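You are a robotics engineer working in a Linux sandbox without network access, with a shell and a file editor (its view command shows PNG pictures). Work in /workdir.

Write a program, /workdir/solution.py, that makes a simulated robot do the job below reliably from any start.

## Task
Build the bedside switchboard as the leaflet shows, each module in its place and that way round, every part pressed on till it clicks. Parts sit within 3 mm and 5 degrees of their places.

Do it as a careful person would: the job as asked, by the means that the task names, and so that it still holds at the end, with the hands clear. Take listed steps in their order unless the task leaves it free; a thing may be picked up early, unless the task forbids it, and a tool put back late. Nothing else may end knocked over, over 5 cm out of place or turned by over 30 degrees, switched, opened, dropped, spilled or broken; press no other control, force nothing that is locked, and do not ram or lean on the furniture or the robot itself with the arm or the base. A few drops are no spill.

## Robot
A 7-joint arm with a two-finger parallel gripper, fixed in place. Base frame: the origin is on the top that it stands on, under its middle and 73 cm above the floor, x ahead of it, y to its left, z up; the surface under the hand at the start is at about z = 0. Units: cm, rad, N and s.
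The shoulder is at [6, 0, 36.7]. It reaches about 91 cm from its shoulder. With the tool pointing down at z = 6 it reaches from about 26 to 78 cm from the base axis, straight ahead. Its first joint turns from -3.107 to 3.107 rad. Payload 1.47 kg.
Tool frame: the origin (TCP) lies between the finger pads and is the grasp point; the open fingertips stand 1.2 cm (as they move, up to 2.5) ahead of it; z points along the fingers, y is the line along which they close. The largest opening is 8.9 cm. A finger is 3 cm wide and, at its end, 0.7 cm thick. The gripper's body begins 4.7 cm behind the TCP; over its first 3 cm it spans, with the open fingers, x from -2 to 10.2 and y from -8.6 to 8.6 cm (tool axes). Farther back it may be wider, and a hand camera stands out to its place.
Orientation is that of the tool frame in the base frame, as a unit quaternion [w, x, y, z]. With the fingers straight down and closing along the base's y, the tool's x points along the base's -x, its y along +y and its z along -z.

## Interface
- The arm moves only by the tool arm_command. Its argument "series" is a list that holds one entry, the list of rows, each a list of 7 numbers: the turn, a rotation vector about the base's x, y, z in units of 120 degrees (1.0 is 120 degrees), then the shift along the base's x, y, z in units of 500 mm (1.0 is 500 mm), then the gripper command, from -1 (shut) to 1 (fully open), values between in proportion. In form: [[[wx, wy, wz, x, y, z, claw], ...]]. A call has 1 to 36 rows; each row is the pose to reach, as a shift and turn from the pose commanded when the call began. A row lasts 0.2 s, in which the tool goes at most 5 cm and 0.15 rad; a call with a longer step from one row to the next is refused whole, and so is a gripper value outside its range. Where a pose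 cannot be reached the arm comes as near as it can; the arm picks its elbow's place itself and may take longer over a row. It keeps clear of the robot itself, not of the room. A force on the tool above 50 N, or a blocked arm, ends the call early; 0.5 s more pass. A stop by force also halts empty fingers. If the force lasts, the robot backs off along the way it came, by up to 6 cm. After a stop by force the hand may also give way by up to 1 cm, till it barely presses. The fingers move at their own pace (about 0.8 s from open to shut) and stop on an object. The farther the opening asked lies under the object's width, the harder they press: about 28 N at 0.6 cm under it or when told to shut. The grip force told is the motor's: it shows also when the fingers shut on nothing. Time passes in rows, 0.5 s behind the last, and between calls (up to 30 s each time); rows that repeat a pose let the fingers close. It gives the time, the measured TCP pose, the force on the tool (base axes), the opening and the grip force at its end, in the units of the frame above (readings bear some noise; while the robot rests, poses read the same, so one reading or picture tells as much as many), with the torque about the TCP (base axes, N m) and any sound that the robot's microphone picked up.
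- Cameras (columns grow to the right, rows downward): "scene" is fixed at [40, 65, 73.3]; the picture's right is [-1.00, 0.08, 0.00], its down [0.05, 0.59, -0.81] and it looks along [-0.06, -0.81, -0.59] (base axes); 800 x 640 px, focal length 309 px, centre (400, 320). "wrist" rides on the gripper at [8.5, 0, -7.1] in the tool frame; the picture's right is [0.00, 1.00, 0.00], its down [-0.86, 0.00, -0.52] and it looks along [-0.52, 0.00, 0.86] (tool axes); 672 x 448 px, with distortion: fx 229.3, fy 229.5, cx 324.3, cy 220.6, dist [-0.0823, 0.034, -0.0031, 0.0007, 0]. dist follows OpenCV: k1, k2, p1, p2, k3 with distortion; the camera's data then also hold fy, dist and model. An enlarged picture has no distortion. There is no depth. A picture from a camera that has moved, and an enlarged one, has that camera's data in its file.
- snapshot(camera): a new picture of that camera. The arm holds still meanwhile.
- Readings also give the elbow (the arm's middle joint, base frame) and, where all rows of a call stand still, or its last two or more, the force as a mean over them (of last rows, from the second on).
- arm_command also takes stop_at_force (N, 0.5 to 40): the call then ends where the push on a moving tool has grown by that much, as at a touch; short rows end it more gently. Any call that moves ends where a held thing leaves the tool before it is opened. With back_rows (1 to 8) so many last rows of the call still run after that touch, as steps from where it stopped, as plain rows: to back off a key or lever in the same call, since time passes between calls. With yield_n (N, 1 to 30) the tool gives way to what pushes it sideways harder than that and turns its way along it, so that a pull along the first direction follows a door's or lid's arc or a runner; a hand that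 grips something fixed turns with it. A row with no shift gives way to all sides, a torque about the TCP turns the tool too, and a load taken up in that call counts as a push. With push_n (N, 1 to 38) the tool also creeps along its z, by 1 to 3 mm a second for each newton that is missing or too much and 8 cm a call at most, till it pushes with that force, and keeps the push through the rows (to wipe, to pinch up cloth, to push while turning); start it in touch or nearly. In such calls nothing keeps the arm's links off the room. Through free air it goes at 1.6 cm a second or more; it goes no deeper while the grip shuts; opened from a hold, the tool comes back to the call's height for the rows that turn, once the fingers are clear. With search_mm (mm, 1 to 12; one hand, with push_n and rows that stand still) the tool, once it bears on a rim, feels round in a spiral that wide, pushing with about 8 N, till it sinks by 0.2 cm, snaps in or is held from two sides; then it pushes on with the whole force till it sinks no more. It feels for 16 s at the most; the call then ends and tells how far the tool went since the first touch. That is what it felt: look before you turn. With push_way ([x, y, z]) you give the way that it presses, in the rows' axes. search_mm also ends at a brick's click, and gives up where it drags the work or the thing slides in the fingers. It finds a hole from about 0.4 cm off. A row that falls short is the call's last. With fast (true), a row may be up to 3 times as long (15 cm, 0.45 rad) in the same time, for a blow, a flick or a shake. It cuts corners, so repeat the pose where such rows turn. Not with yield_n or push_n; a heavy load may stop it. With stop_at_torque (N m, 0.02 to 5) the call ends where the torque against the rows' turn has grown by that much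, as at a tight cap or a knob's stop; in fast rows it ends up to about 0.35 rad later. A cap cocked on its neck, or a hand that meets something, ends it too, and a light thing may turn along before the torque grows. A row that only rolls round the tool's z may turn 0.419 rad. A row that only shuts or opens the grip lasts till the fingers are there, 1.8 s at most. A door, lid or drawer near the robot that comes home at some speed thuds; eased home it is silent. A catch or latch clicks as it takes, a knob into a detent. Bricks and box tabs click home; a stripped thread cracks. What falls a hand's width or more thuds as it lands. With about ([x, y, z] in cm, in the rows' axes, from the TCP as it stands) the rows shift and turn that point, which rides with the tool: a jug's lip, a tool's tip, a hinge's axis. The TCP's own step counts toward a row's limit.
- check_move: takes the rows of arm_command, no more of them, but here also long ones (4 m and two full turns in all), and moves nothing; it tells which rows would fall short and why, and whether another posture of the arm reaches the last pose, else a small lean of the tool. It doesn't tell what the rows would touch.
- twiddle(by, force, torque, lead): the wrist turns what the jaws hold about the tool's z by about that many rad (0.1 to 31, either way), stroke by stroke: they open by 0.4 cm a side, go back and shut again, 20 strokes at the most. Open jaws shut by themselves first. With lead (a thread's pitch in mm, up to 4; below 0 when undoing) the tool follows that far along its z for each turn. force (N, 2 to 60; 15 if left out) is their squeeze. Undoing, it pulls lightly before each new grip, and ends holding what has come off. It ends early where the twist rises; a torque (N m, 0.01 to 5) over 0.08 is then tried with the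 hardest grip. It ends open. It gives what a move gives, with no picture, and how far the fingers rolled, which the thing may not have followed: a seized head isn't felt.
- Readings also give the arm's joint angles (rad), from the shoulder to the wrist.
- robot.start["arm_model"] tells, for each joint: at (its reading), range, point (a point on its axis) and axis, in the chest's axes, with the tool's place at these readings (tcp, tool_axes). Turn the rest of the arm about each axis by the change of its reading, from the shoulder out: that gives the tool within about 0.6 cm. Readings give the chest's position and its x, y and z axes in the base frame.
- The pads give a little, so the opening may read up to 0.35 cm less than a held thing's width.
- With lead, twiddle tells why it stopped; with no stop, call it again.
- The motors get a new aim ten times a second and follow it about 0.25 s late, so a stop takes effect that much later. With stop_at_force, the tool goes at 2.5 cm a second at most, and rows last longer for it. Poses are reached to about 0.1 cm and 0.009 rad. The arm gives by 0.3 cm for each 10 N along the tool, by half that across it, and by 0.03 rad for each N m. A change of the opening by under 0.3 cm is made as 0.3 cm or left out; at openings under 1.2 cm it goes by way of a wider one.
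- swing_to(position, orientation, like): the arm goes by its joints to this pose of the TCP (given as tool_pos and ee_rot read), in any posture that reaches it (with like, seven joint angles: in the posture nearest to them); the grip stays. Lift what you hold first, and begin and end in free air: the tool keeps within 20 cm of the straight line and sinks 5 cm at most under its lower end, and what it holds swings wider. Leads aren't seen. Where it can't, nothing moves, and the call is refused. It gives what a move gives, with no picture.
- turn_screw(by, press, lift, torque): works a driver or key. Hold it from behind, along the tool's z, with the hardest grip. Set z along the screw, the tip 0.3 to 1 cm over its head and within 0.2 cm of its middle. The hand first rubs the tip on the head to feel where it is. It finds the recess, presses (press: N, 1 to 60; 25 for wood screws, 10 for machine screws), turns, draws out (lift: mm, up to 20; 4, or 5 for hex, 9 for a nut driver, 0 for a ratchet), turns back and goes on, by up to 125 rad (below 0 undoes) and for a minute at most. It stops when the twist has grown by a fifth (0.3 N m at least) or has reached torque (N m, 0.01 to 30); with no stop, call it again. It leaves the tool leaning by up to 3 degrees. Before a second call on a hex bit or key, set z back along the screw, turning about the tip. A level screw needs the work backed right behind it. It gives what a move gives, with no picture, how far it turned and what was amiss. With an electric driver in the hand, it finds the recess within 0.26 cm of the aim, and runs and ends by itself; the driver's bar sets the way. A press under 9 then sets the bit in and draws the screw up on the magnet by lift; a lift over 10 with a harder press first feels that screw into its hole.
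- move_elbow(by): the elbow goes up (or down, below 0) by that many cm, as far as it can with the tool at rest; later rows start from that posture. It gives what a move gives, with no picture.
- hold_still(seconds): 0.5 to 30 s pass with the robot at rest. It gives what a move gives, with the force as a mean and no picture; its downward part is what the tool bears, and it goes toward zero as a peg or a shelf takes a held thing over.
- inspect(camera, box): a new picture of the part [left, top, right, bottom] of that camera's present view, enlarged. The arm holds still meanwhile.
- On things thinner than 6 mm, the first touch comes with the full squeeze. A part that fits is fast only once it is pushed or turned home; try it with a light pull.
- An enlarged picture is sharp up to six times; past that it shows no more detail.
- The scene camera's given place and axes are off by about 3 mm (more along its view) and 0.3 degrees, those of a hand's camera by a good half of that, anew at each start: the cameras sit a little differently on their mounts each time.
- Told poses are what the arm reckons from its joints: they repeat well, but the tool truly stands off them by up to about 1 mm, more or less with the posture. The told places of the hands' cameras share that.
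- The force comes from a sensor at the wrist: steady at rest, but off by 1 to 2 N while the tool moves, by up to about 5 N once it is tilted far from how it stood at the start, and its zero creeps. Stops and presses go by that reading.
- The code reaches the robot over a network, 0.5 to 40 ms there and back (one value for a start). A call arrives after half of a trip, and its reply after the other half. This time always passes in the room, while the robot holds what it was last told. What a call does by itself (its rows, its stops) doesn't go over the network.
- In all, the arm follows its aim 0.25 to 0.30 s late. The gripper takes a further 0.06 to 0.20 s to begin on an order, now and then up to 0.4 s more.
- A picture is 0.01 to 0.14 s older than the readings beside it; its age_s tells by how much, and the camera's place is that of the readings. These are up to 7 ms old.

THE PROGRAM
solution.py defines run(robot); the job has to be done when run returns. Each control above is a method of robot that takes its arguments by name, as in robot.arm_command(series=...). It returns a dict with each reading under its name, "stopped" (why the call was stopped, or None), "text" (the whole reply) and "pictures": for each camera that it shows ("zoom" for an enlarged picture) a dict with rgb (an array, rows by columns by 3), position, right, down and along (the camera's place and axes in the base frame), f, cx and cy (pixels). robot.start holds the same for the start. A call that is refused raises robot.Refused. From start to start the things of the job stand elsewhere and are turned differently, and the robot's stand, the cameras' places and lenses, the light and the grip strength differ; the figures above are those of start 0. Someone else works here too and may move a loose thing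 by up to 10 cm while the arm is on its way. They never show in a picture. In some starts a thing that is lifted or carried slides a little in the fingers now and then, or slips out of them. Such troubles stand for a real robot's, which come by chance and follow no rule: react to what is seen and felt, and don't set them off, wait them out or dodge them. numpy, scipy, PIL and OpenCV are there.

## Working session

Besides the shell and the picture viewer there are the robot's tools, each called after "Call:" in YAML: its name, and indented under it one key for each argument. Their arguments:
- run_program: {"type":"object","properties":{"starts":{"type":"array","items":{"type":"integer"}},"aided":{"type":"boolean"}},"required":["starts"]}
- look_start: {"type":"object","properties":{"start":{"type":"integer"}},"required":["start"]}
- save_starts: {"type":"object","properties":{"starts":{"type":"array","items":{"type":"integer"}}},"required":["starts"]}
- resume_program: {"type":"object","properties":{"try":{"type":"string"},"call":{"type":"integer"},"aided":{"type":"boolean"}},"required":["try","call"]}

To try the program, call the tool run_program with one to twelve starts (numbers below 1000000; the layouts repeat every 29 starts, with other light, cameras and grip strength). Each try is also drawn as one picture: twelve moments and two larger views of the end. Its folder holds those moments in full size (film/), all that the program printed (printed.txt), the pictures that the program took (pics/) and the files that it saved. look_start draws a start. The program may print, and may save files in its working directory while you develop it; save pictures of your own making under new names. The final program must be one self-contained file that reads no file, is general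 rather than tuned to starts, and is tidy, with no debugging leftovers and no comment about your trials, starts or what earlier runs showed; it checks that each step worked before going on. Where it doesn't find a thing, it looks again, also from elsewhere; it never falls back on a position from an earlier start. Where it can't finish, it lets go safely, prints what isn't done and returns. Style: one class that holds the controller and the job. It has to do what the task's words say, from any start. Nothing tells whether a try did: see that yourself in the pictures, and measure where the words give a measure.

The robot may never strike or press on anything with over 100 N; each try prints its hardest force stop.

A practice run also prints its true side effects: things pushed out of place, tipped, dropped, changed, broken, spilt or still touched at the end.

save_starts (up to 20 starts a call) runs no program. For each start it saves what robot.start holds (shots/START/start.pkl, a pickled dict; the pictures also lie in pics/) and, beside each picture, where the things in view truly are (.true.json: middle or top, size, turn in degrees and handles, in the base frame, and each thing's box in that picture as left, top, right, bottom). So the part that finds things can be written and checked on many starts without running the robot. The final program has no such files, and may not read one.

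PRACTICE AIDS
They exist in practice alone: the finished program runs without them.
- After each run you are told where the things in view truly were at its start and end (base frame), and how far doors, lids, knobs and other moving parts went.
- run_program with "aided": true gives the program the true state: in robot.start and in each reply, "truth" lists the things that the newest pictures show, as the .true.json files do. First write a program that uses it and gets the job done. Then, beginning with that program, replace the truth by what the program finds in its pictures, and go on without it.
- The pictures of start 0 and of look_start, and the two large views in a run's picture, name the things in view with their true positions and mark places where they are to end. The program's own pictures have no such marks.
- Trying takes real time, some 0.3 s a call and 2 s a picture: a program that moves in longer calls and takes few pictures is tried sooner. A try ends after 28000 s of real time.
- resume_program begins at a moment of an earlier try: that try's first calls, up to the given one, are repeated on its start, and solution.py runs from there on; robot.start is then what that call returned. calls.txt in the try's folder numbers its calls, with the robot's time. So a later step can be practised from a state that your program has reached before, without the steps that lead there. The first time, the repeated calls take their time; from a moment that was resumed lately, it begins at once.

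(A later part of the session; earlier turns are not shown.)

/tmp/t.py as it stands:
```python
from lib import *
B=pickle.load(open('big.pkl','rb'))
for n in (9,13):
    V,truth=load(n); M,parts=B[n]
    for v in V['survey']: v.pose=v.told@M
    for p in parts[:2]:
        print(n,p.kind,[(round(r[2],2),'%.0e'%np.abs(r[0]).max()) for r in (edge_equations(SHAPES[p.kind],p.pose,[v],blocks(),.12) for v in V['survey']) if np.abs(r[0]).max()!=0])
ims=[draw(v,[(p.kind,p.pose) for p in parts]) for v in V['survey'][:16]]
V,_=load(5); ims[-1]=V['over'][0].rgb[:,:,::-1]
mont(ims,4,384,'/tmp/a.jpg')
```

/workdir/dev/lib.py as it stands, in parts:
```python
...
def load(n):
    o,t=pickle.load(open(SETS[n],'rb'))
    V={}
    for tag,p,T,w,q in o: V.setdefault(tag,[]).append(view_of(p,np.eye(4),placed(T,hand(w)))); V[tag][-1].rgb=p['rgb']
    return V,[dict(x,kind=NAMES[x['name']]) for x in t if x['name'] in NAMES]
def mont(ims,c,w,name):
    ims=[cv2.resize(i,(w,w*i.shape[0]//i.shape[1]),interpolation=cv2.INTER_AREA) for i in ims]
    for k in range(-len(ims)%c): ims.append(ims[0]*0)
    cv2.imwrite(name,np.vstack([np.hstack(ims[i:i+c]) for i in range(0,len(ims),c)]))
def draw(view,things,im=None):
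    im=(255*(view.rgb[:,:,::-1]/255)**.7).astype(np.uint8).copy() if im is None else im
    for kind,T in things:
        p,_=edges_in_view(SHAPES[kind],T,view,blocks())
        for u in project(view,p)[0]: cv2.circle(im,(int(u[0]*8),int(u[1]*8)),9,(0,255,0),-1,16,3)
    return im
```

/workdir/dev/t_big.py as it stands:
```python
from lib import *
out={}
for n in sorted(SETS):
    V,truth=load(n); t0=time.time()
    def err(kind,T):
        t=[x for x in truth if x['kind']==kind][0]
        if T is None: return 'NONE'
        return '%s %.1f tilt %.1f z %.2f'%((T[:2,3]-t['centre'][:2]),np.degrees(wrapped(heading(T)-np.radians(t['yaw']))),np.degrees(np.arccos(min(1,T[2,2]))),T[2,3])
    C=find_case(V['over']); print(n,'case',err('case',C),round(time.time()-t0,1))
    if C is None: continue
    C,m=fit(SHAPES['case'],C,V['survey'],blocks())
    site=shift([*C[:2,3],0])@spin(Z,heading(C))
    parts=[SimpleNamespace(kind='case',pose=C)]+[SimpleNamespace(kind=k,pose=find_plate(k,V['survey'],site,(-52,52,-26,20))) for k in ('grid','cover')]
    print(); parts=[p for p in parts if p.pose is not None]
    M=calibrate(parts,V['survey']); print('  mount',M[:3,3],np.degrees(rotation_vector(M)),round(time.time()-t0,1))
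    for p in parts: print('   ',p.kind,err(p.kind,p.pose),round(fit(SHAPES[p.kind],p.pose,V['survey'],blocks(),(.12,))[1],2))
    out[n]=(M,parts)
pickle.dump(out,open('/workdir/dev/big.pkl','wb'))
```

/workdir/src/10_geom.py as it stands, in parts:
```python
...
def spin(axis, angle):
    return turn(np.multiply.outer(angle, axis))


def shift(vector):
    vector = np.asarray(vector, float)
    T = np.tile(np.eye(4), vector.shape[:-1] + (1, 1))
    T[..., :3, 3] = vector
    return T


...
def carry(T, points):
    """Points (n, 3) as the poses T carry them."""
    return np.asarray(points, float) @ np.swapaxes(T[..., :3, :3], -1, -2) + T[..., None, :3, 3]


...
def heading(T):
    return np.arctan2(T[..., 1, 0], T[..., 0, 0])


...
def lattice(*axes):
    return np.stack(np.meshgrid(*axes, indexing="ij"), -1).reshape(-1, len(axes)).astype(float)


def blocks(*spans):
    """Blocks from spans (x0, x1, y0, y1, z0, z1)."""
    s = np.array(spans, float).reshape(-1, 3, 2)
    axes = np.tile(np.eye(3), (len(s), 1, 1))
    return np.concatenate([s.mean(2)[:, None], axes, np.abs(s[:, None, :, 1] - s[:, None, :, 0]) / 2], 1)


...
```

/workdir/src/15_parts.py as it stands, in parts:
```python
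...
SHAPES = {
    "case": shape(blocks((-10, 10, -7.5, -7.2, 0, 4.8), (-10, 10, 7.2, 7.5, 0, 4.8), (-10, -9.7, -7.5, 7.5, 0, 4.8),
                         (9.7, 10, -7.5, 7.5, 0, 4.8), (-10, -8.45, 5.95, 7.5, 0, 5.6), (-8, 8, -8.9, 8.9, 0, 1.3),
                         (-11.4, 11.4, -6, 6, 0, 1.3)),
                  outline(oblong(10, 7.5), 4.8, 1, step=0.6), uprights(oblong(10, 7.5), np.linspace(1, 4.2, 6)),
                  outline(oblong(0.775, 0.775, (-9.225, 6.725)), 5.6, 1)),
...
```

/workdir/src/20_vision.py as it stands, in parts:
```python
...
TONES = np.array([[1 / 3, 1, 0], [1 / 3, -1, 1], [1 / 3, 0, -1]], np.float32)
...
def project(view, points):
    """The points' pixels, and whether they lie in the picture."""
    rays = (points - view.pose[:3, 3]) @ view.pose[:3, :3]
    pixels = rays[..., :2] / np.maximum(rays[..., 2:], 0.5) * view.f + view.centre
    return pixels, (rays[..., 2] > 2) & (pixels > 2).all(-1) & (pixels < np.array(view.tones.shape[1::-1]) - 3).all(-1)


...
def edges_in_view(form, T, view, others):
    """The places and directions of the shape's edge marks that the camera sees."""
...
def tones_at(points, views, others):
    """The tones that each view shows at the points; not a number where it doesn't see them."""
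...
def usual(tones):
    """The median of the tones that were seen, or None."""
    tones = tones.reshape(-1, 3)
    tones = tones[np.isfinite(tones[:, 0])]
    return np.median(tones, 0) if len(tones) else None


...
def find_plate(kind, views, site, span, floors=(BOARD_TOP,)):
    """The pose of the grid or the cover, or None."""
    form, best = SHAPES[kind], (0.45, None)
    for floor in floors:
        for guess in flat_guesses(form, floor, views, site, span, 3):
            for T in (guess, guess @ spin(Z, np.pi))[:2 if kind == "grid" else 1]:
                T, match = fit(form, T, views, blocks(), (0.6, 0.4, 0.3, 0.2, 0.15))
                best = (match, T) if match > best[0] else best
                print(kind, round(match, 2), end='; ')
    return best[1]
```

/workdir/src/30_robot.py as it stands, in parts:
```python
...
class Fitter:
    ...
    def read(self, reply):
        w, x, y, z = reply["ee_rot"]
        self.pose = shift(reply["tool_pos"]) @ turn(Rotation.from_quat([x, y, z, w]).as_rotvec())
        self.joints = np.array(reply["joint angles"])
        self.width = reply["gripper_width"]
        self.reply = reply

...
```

View /tmp/a.jpg

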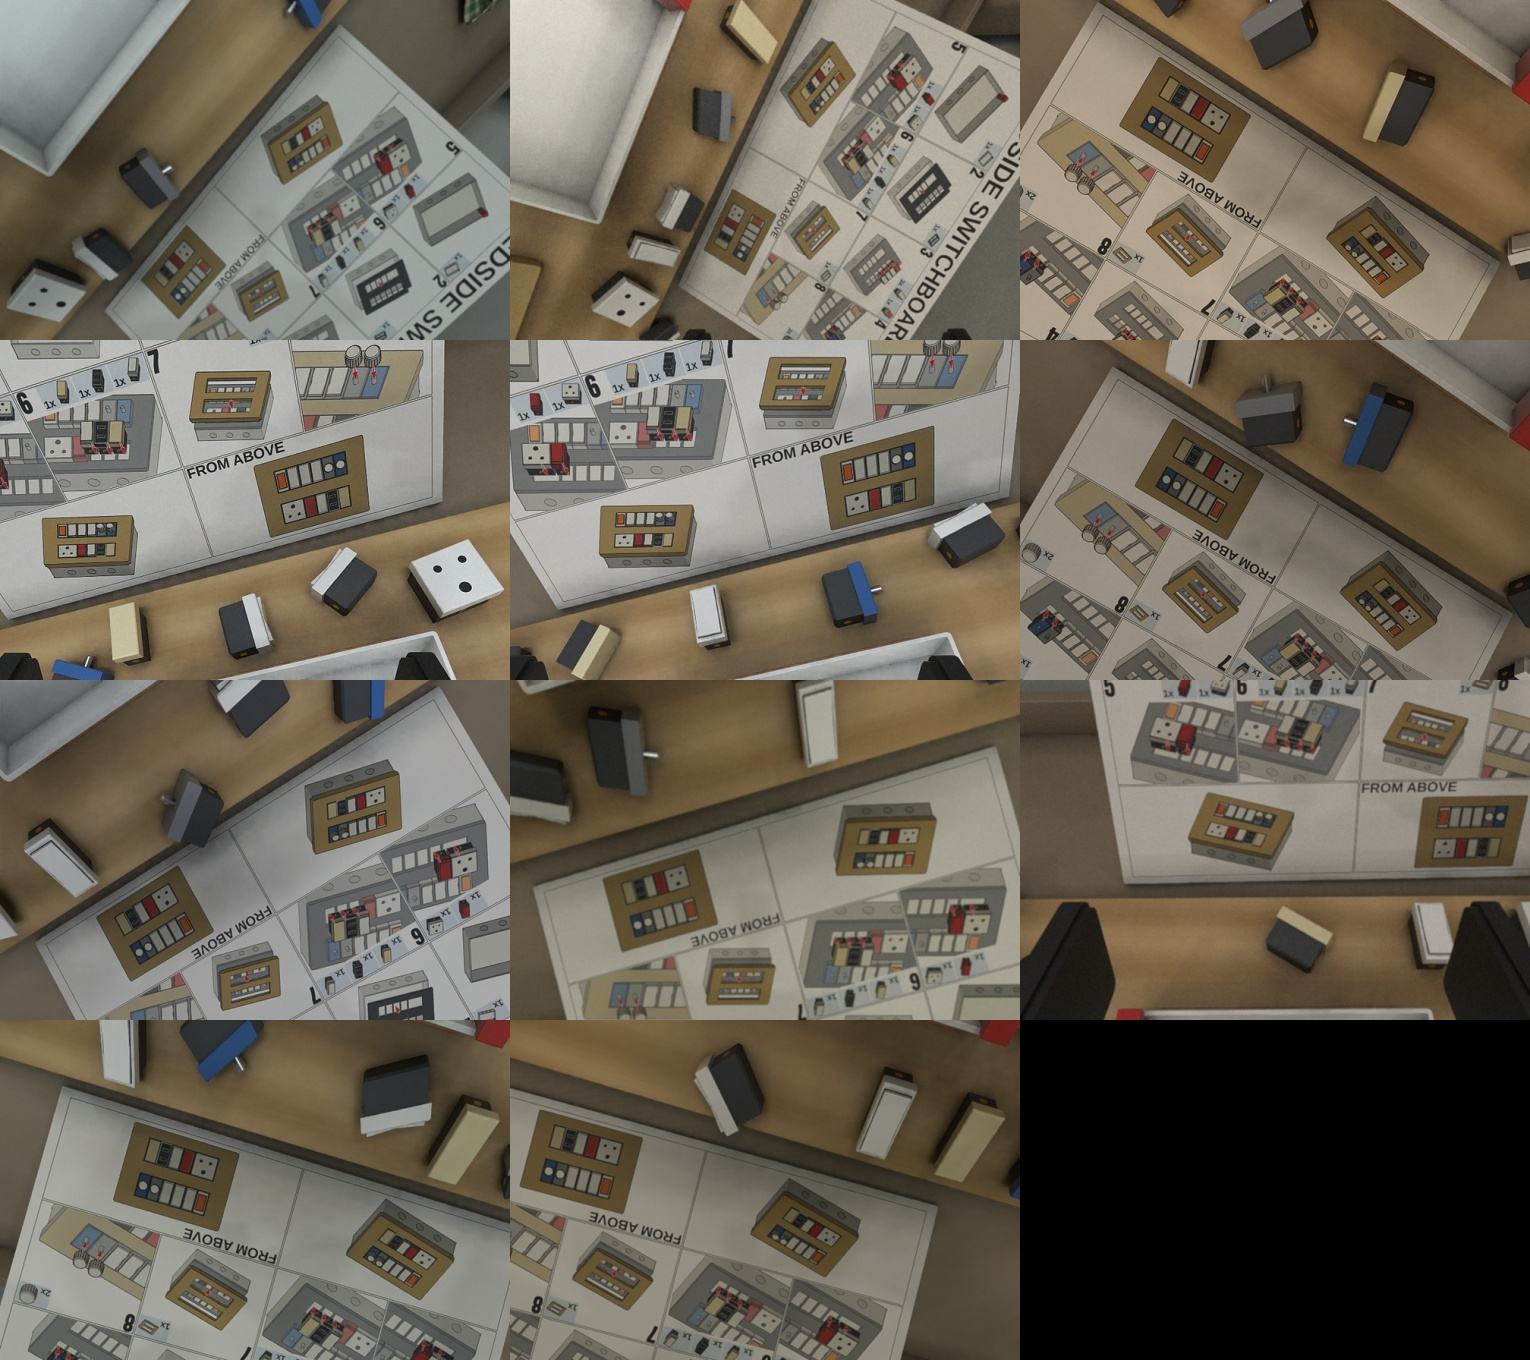

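```bash
cd /workdir/dev; rm /tmp/*.jpg; cp /tmp/t.py t.py; python3 t.py
```

```text
9 case []
9 grid []
13 case [(np.float64(0.45), '2e+06'), (np.float64(0.48), '2e+06'), (np.float64(0.46), '4e+06'), (np.float64(0.5), '2e+06'), (np.float64(0.64), '2e+06'), (np.float64(0.56), '2e+06'), (np.float64(0.49), '2e+06'), (np.float64(0.49), '1e+06'), (np.float64(0.11), '2e+05'), (np.float64(0.22), '1e+05'), (np.float64(0.28), '9e+05'), (np.float64(0.22), '2e+05')]
13 grid [(np.float64(0.03), '2e+04'), (np.float64(0.09), '6e+04'), (np.float64(0.45), '7e+05'), (np.float64(0.38), '4e+05'), (np.float64(0.52), '8e+05'), (np.float64(0.63), '1e+07'), (np.float64(0.64), '7e+06'), (np.float64(0.35), '3e+06'), (np.float64(0.47), '1e+06'), (np.float64(0.39), '8e+05'), (np.float64(0.18), '5e+05'), (np.float64(0.48), '5e+06'), (np.float64(0.5), '4e+06')]
```

```bash
cd /workdir/dev; cat > t.py <<'E'
from lib import *
B=pickle.load(open('big.pkl','rb'))
V,truth=load(9); M,parts=B[9]; print(M,parts[0].pose)
for v in V['survey'][:4]:
    v.pose=v.told@M; print(len(edges_in_view(SHAPES['case'],parts[0].pose,v,blocks())[0]), project(v,carry(parts[0].pose,SHAPES['case'].marks[:,0]))[1].sum(), v.f)
V,truth=load(13); M,parts=B[13]
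ims=[draw(v,[(p.kind,p.pose) for p in parts]) for v in V['survey'][:11]]
V,_=load(5); ims.append(V['over'][0].rgb[:,:,::-1])
mont(ims,3,480,'/tmp/a.jpg')
E
python3 t.py
```

```text
[[ 1.    0.   -0.   -0.04]
 [-0.    1.   -0.   -0.04]
 [ 0.    0.    1.   -0.09]
 [ 0.    0.    0.    1.  ]] [[ 0.71  0.71  0.   40.7 ]
 [-0.71  0.71  0.    5.95]
 [-0.   -0.    1.    1.6 ]
 [ 0.    0.    0.    1.  ]]
0 156 400.8
0 156 355.7
0 153 404.0
0 109 376.0
```

View /tmp/a.jpg

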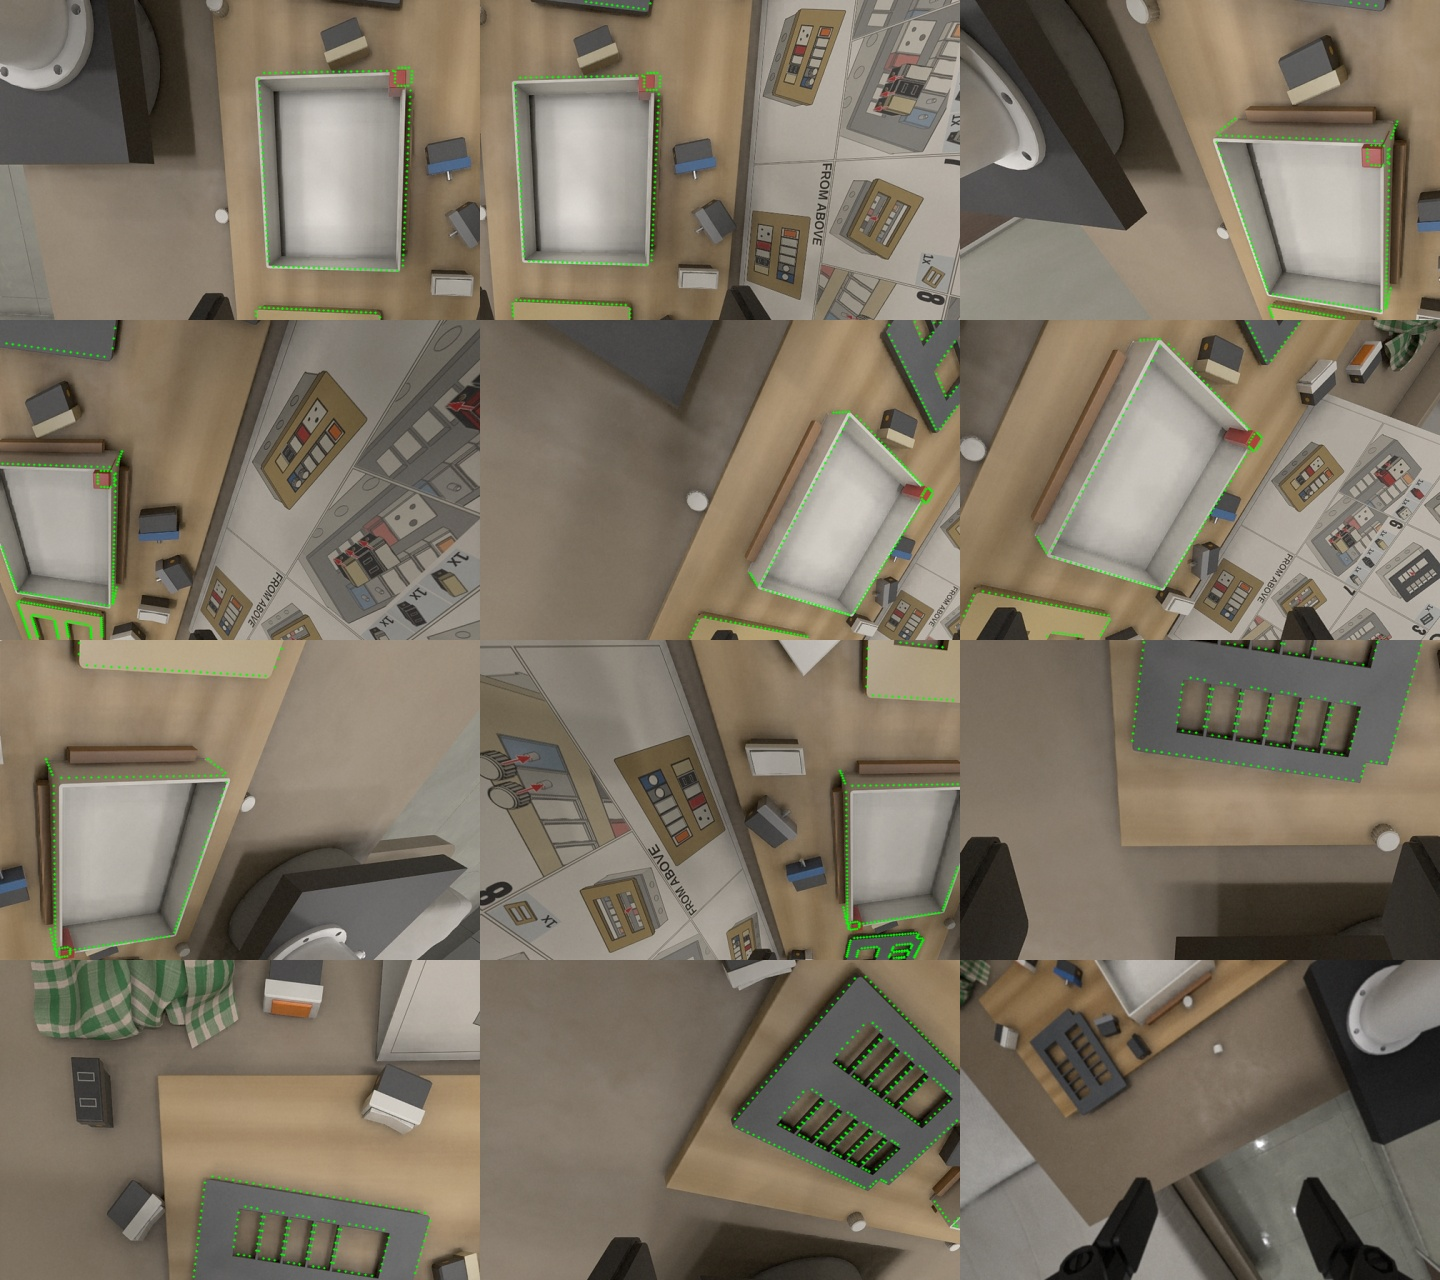

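```bash
cd /workdir/dev; rm /tmp/*.jpg; sed -i 's/placed(T,hand(w)))/placed(T,hand(w)[:-2]))/' lib.py
python3 - <<'E'
p='t_big.py'; s=open(p).read()
s=s.replace("    if C is None: continue","    if C is None: t=[x for x in truth if x['kind']=='case'][0]; C=shift([*t['centre'][:2],1.7])@spin(Z,np.radians(t['yaw']))")
open(p,'w').write(s)
p='../src/20_vision.py'; s=open(p).read()
s=s.replace("                print(kind, round(match, 2), end='; ')\n","")
open(p,'w').write(s)
E
python3 t_big.py | grep -v "^$" | paste - - - - - | sed 's/tilt/t/g; s/  */ /g'
cat > t.py <<'E'
from lib import *
import warnings; warnings.simplefilter('ignore')
B=pickle.load(open('big.pkl','rb')); ims=[]
for n in (3,10,12,13):
    V,truth=load(n); M,parts=B[n]; C=parts[0].pose; site=shift([*C[:2,3],0])@spin(Z,heading(C))
    for v in V['survey']: v.pose=v.told@M
    xs,ys=np.arange(-55,55,.15),np.arange(28,-28,-.15)
    P=carry(site,lattice(xs,ys,[1.7]))
    t=np.nanmedian(tones_at(P,V['survey'],blocks()),0).reshape(len(xs),len(ys),3).transpose(1,0,2)
    def u(*a): return usual(tones_at(carry(site,lattice(*a)),V['survey'],blocks()))
    white=u([-6,-3,0,3,6],[-3,0,3],[2]); board=u(np.arange(-40,40,2),np.arange(-12,17,2),[1.7]); table=u([-52,-48,48,52],np.arange(-20,20,2),[0])
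    print(n,'white',white,'board',board-white,'table',table-white)
    rgb=np.exp(t@np.linalg.inv(TONES))-8
    ims.append(np.nan_to_num(255*(rgb[:,:,::-1]/255)**.7).astype(np.uint8))
    t=np.nan_to_num(t-white); ims.append(np.clip(np.stack([(t[...,0]+2.2)*110,(t[...,1]+.1)*500,(t[...,2]+.1)*400],2),0,255).astype(np.uint8))
mont(ims,2,734,'/tmp/a.jpg')
E
python3 t.py
```

```text
0 case [-0.05 -0.21] 0.1 t 0.0 z 1.70 0.6	 mount [ 0.09 0.2 -0.13] [-0.06 0.09 0.07] 2.9	 case [-0.01 0. ] 0.1 t 0.0 z 1.69 0.85	 grid [-0.05 0.09] -0.1 t 0.1 z 1.59 0.92	 cover [ 0.05 -0.03] 0.1 t 0.6 z 1.73 0.81
3 case [0.03 0.21] -0.3 t 0.0 z 1.70 0.5	 mount [-0.04 0.15 -0.17] [-0.07 0. -0.13] 3.0	 case [0.05 0.04] 0.0 t 0.1 z 1.69 0.88	 grid [0.13 0.07] -0.2 t 0.3 z 1.64 0.75	 cover [0.06 0.02] 0.0 t 0.1 z 1.64 0.95
4 case [-0.24 -0.05] -0.0 t 0.0 z 1.70 0.6	 mount [-0.02 0.08 0.06] [-0.13 -0.01 -0.06] 3.1	 case [0.04 0.06] -0.1 t 0.3 z 1.72 0.77	 grid [0.03 0.11] -0.3 t 0.2 z 1.61 0.8	 cover [-0.01 0.03] -0.1 t 0.3 z 1.59 0.84
5 case NONE 0.6	 mount [-0.06 -0.06 0.06] [-0.07 -0.01 0.02] 3.0	 case [0.08 0.1 ] 0.1 t 0.4 z 1.71 0.79	 grid [0.12 0.18] 0.1 t 0.1 z 1.56 0.8	 cover [0.09 0.03] 0.1 t 0.2 z 1.60 0.86
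7 case [ 0.03 -0.08] -0.2 t 0.0 z 1.71 0.6	 mount [ 0.12 0. -0.02] [-0.08 -0.02 -0.12] 3.1	 case [-0.03 -0.01] 0.1 t 0.1 z 1.74 0.86	 grid [-0.03 -0.08] 0.4 t 0.1 z 1.65 0.88	 cover [ 0.01 -0.03] 0.1 t 0.0 z 1.66 0.93
8 case [ 0.3 -0.12] -0.1 t 0.0 z 1.70 0.5	 mount [-0.07 -0.11 0.11] [ 0.07 0.06 -0.11] 3.2	 case [0.07 0. ] 0.0 t 0.1 z 1.69 0.84	 grid [0.09 0.01] 0.1 t 0.2 z 1.61 0.89	 cover [ 0.1 -0.07] 0.0 t 0.1 z 1.61 0.94
9 case [-0.08 -0.15] -0.0 t 0.0 z 1.70 0.6	 mount [-0.04 -0.02 -0.15] [0.05 0.03 0.02] 3.2	 case [-0.09 -0.05] -0.0 t 0.6 z 1.62 0.81	 grid [ 0.08 -0.02] -0.3 t 0.1 z 1.58 0.83	 cover [-0.03 -0.12] 0.0 t 0.2 z 1.55 0.91
10 case [ 0.38 -0.06] -0.2 t 0.0 z 1.70 0.5	 mount [-0.03 -0.07 0.25] [ 0.03 -0.05 -0.04] 3.1	 case [ 0.1 -0. ] -0.0 t 0.6 z 1.74 0.74	 grid [ 0.05 -0.01] -0.4 t 0.2 z 1.58 0.82	 cover [0. 0.04] -0.0 t 0.2 z 1.60 0.87
12 case [-0.05 -0.4 ] -0.2 t 0.0 z 1.70 0.6	 mount [0.04 0.15 0.26] [-0.02 0.12 -0.12] 3.1	 case [-0.02 -0.1 ] 0.1 t 0.9 z 1.57 0.71	 grid [-0.02 0. ] -0.4 t 0.3 z 1.62 0.88	 cover [-0.04 0.08] -0.1 t 0.2 z 1.67 0.92
13 case [ 0.43 -0.25] -0.2 t 0.0 z 1.70 0.6	 mount [ 0.02 -0.04 -0.06] [ 0.24 -0.05 0.13] 3.3	 case [ 0.19 -0.01] -0.3 t 1.2 z 1.57 0.63	 grid [-0.01 0.05] 0.1 t 0.4 z 1.67 0.83	 cover [-0.06 0.02] -0.0 t 0.2 z 1.68 0.9
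16 case [ 0.17 -0.07] -0.1 t 0.1 z 1.71 0.6	 mount [-0.04 0.02 -0.1 ] [-0.04 -0.07 0.13] 3.5	 case [-0. -0.06] 0.0 t 0.0 z 1.69 0.83	 grid [ 0.03 -0.05] 0.5 t 0.1 z 1.52 0.85	 cover [-0.01 -0.06] 0.0 t 0.0 z 1.60 0.91
19 case [ 0.2 -0.09] 0.2 t 0.0 z 1.70 0.5	 mount [-0.15 -0.01 -0.06] [ 0.04 -0.15 0.01] 3.0	 case [-0.03 -0.03] -0.1 t 0.1 z 1.67 0.8	 grid [-0.02 -0.04] -0.5 t 0.1 z 1.61 0.87	 cover [-0.04 -0.06] -0.0 t 0.3 z 1.59 0.89
3 white [5.16 0.04 0.04] board [-0.56  0.16  0.25] table [-0.64  0.1   0.13]
10 white [ 5.21 -0.05  0.  ] board [-0.57  0.15  0.23] table [-0.76  0.1   0.13]
12 white [ 5.3  -0.02 -0.  ] board [-0.61  0.15  0.25] table [-0.76  0.1   0.13]
13 white [5.12 0.03 0.06] board [-0.55  0.15  0.24] table [-0.64  0.1   0.13]
```

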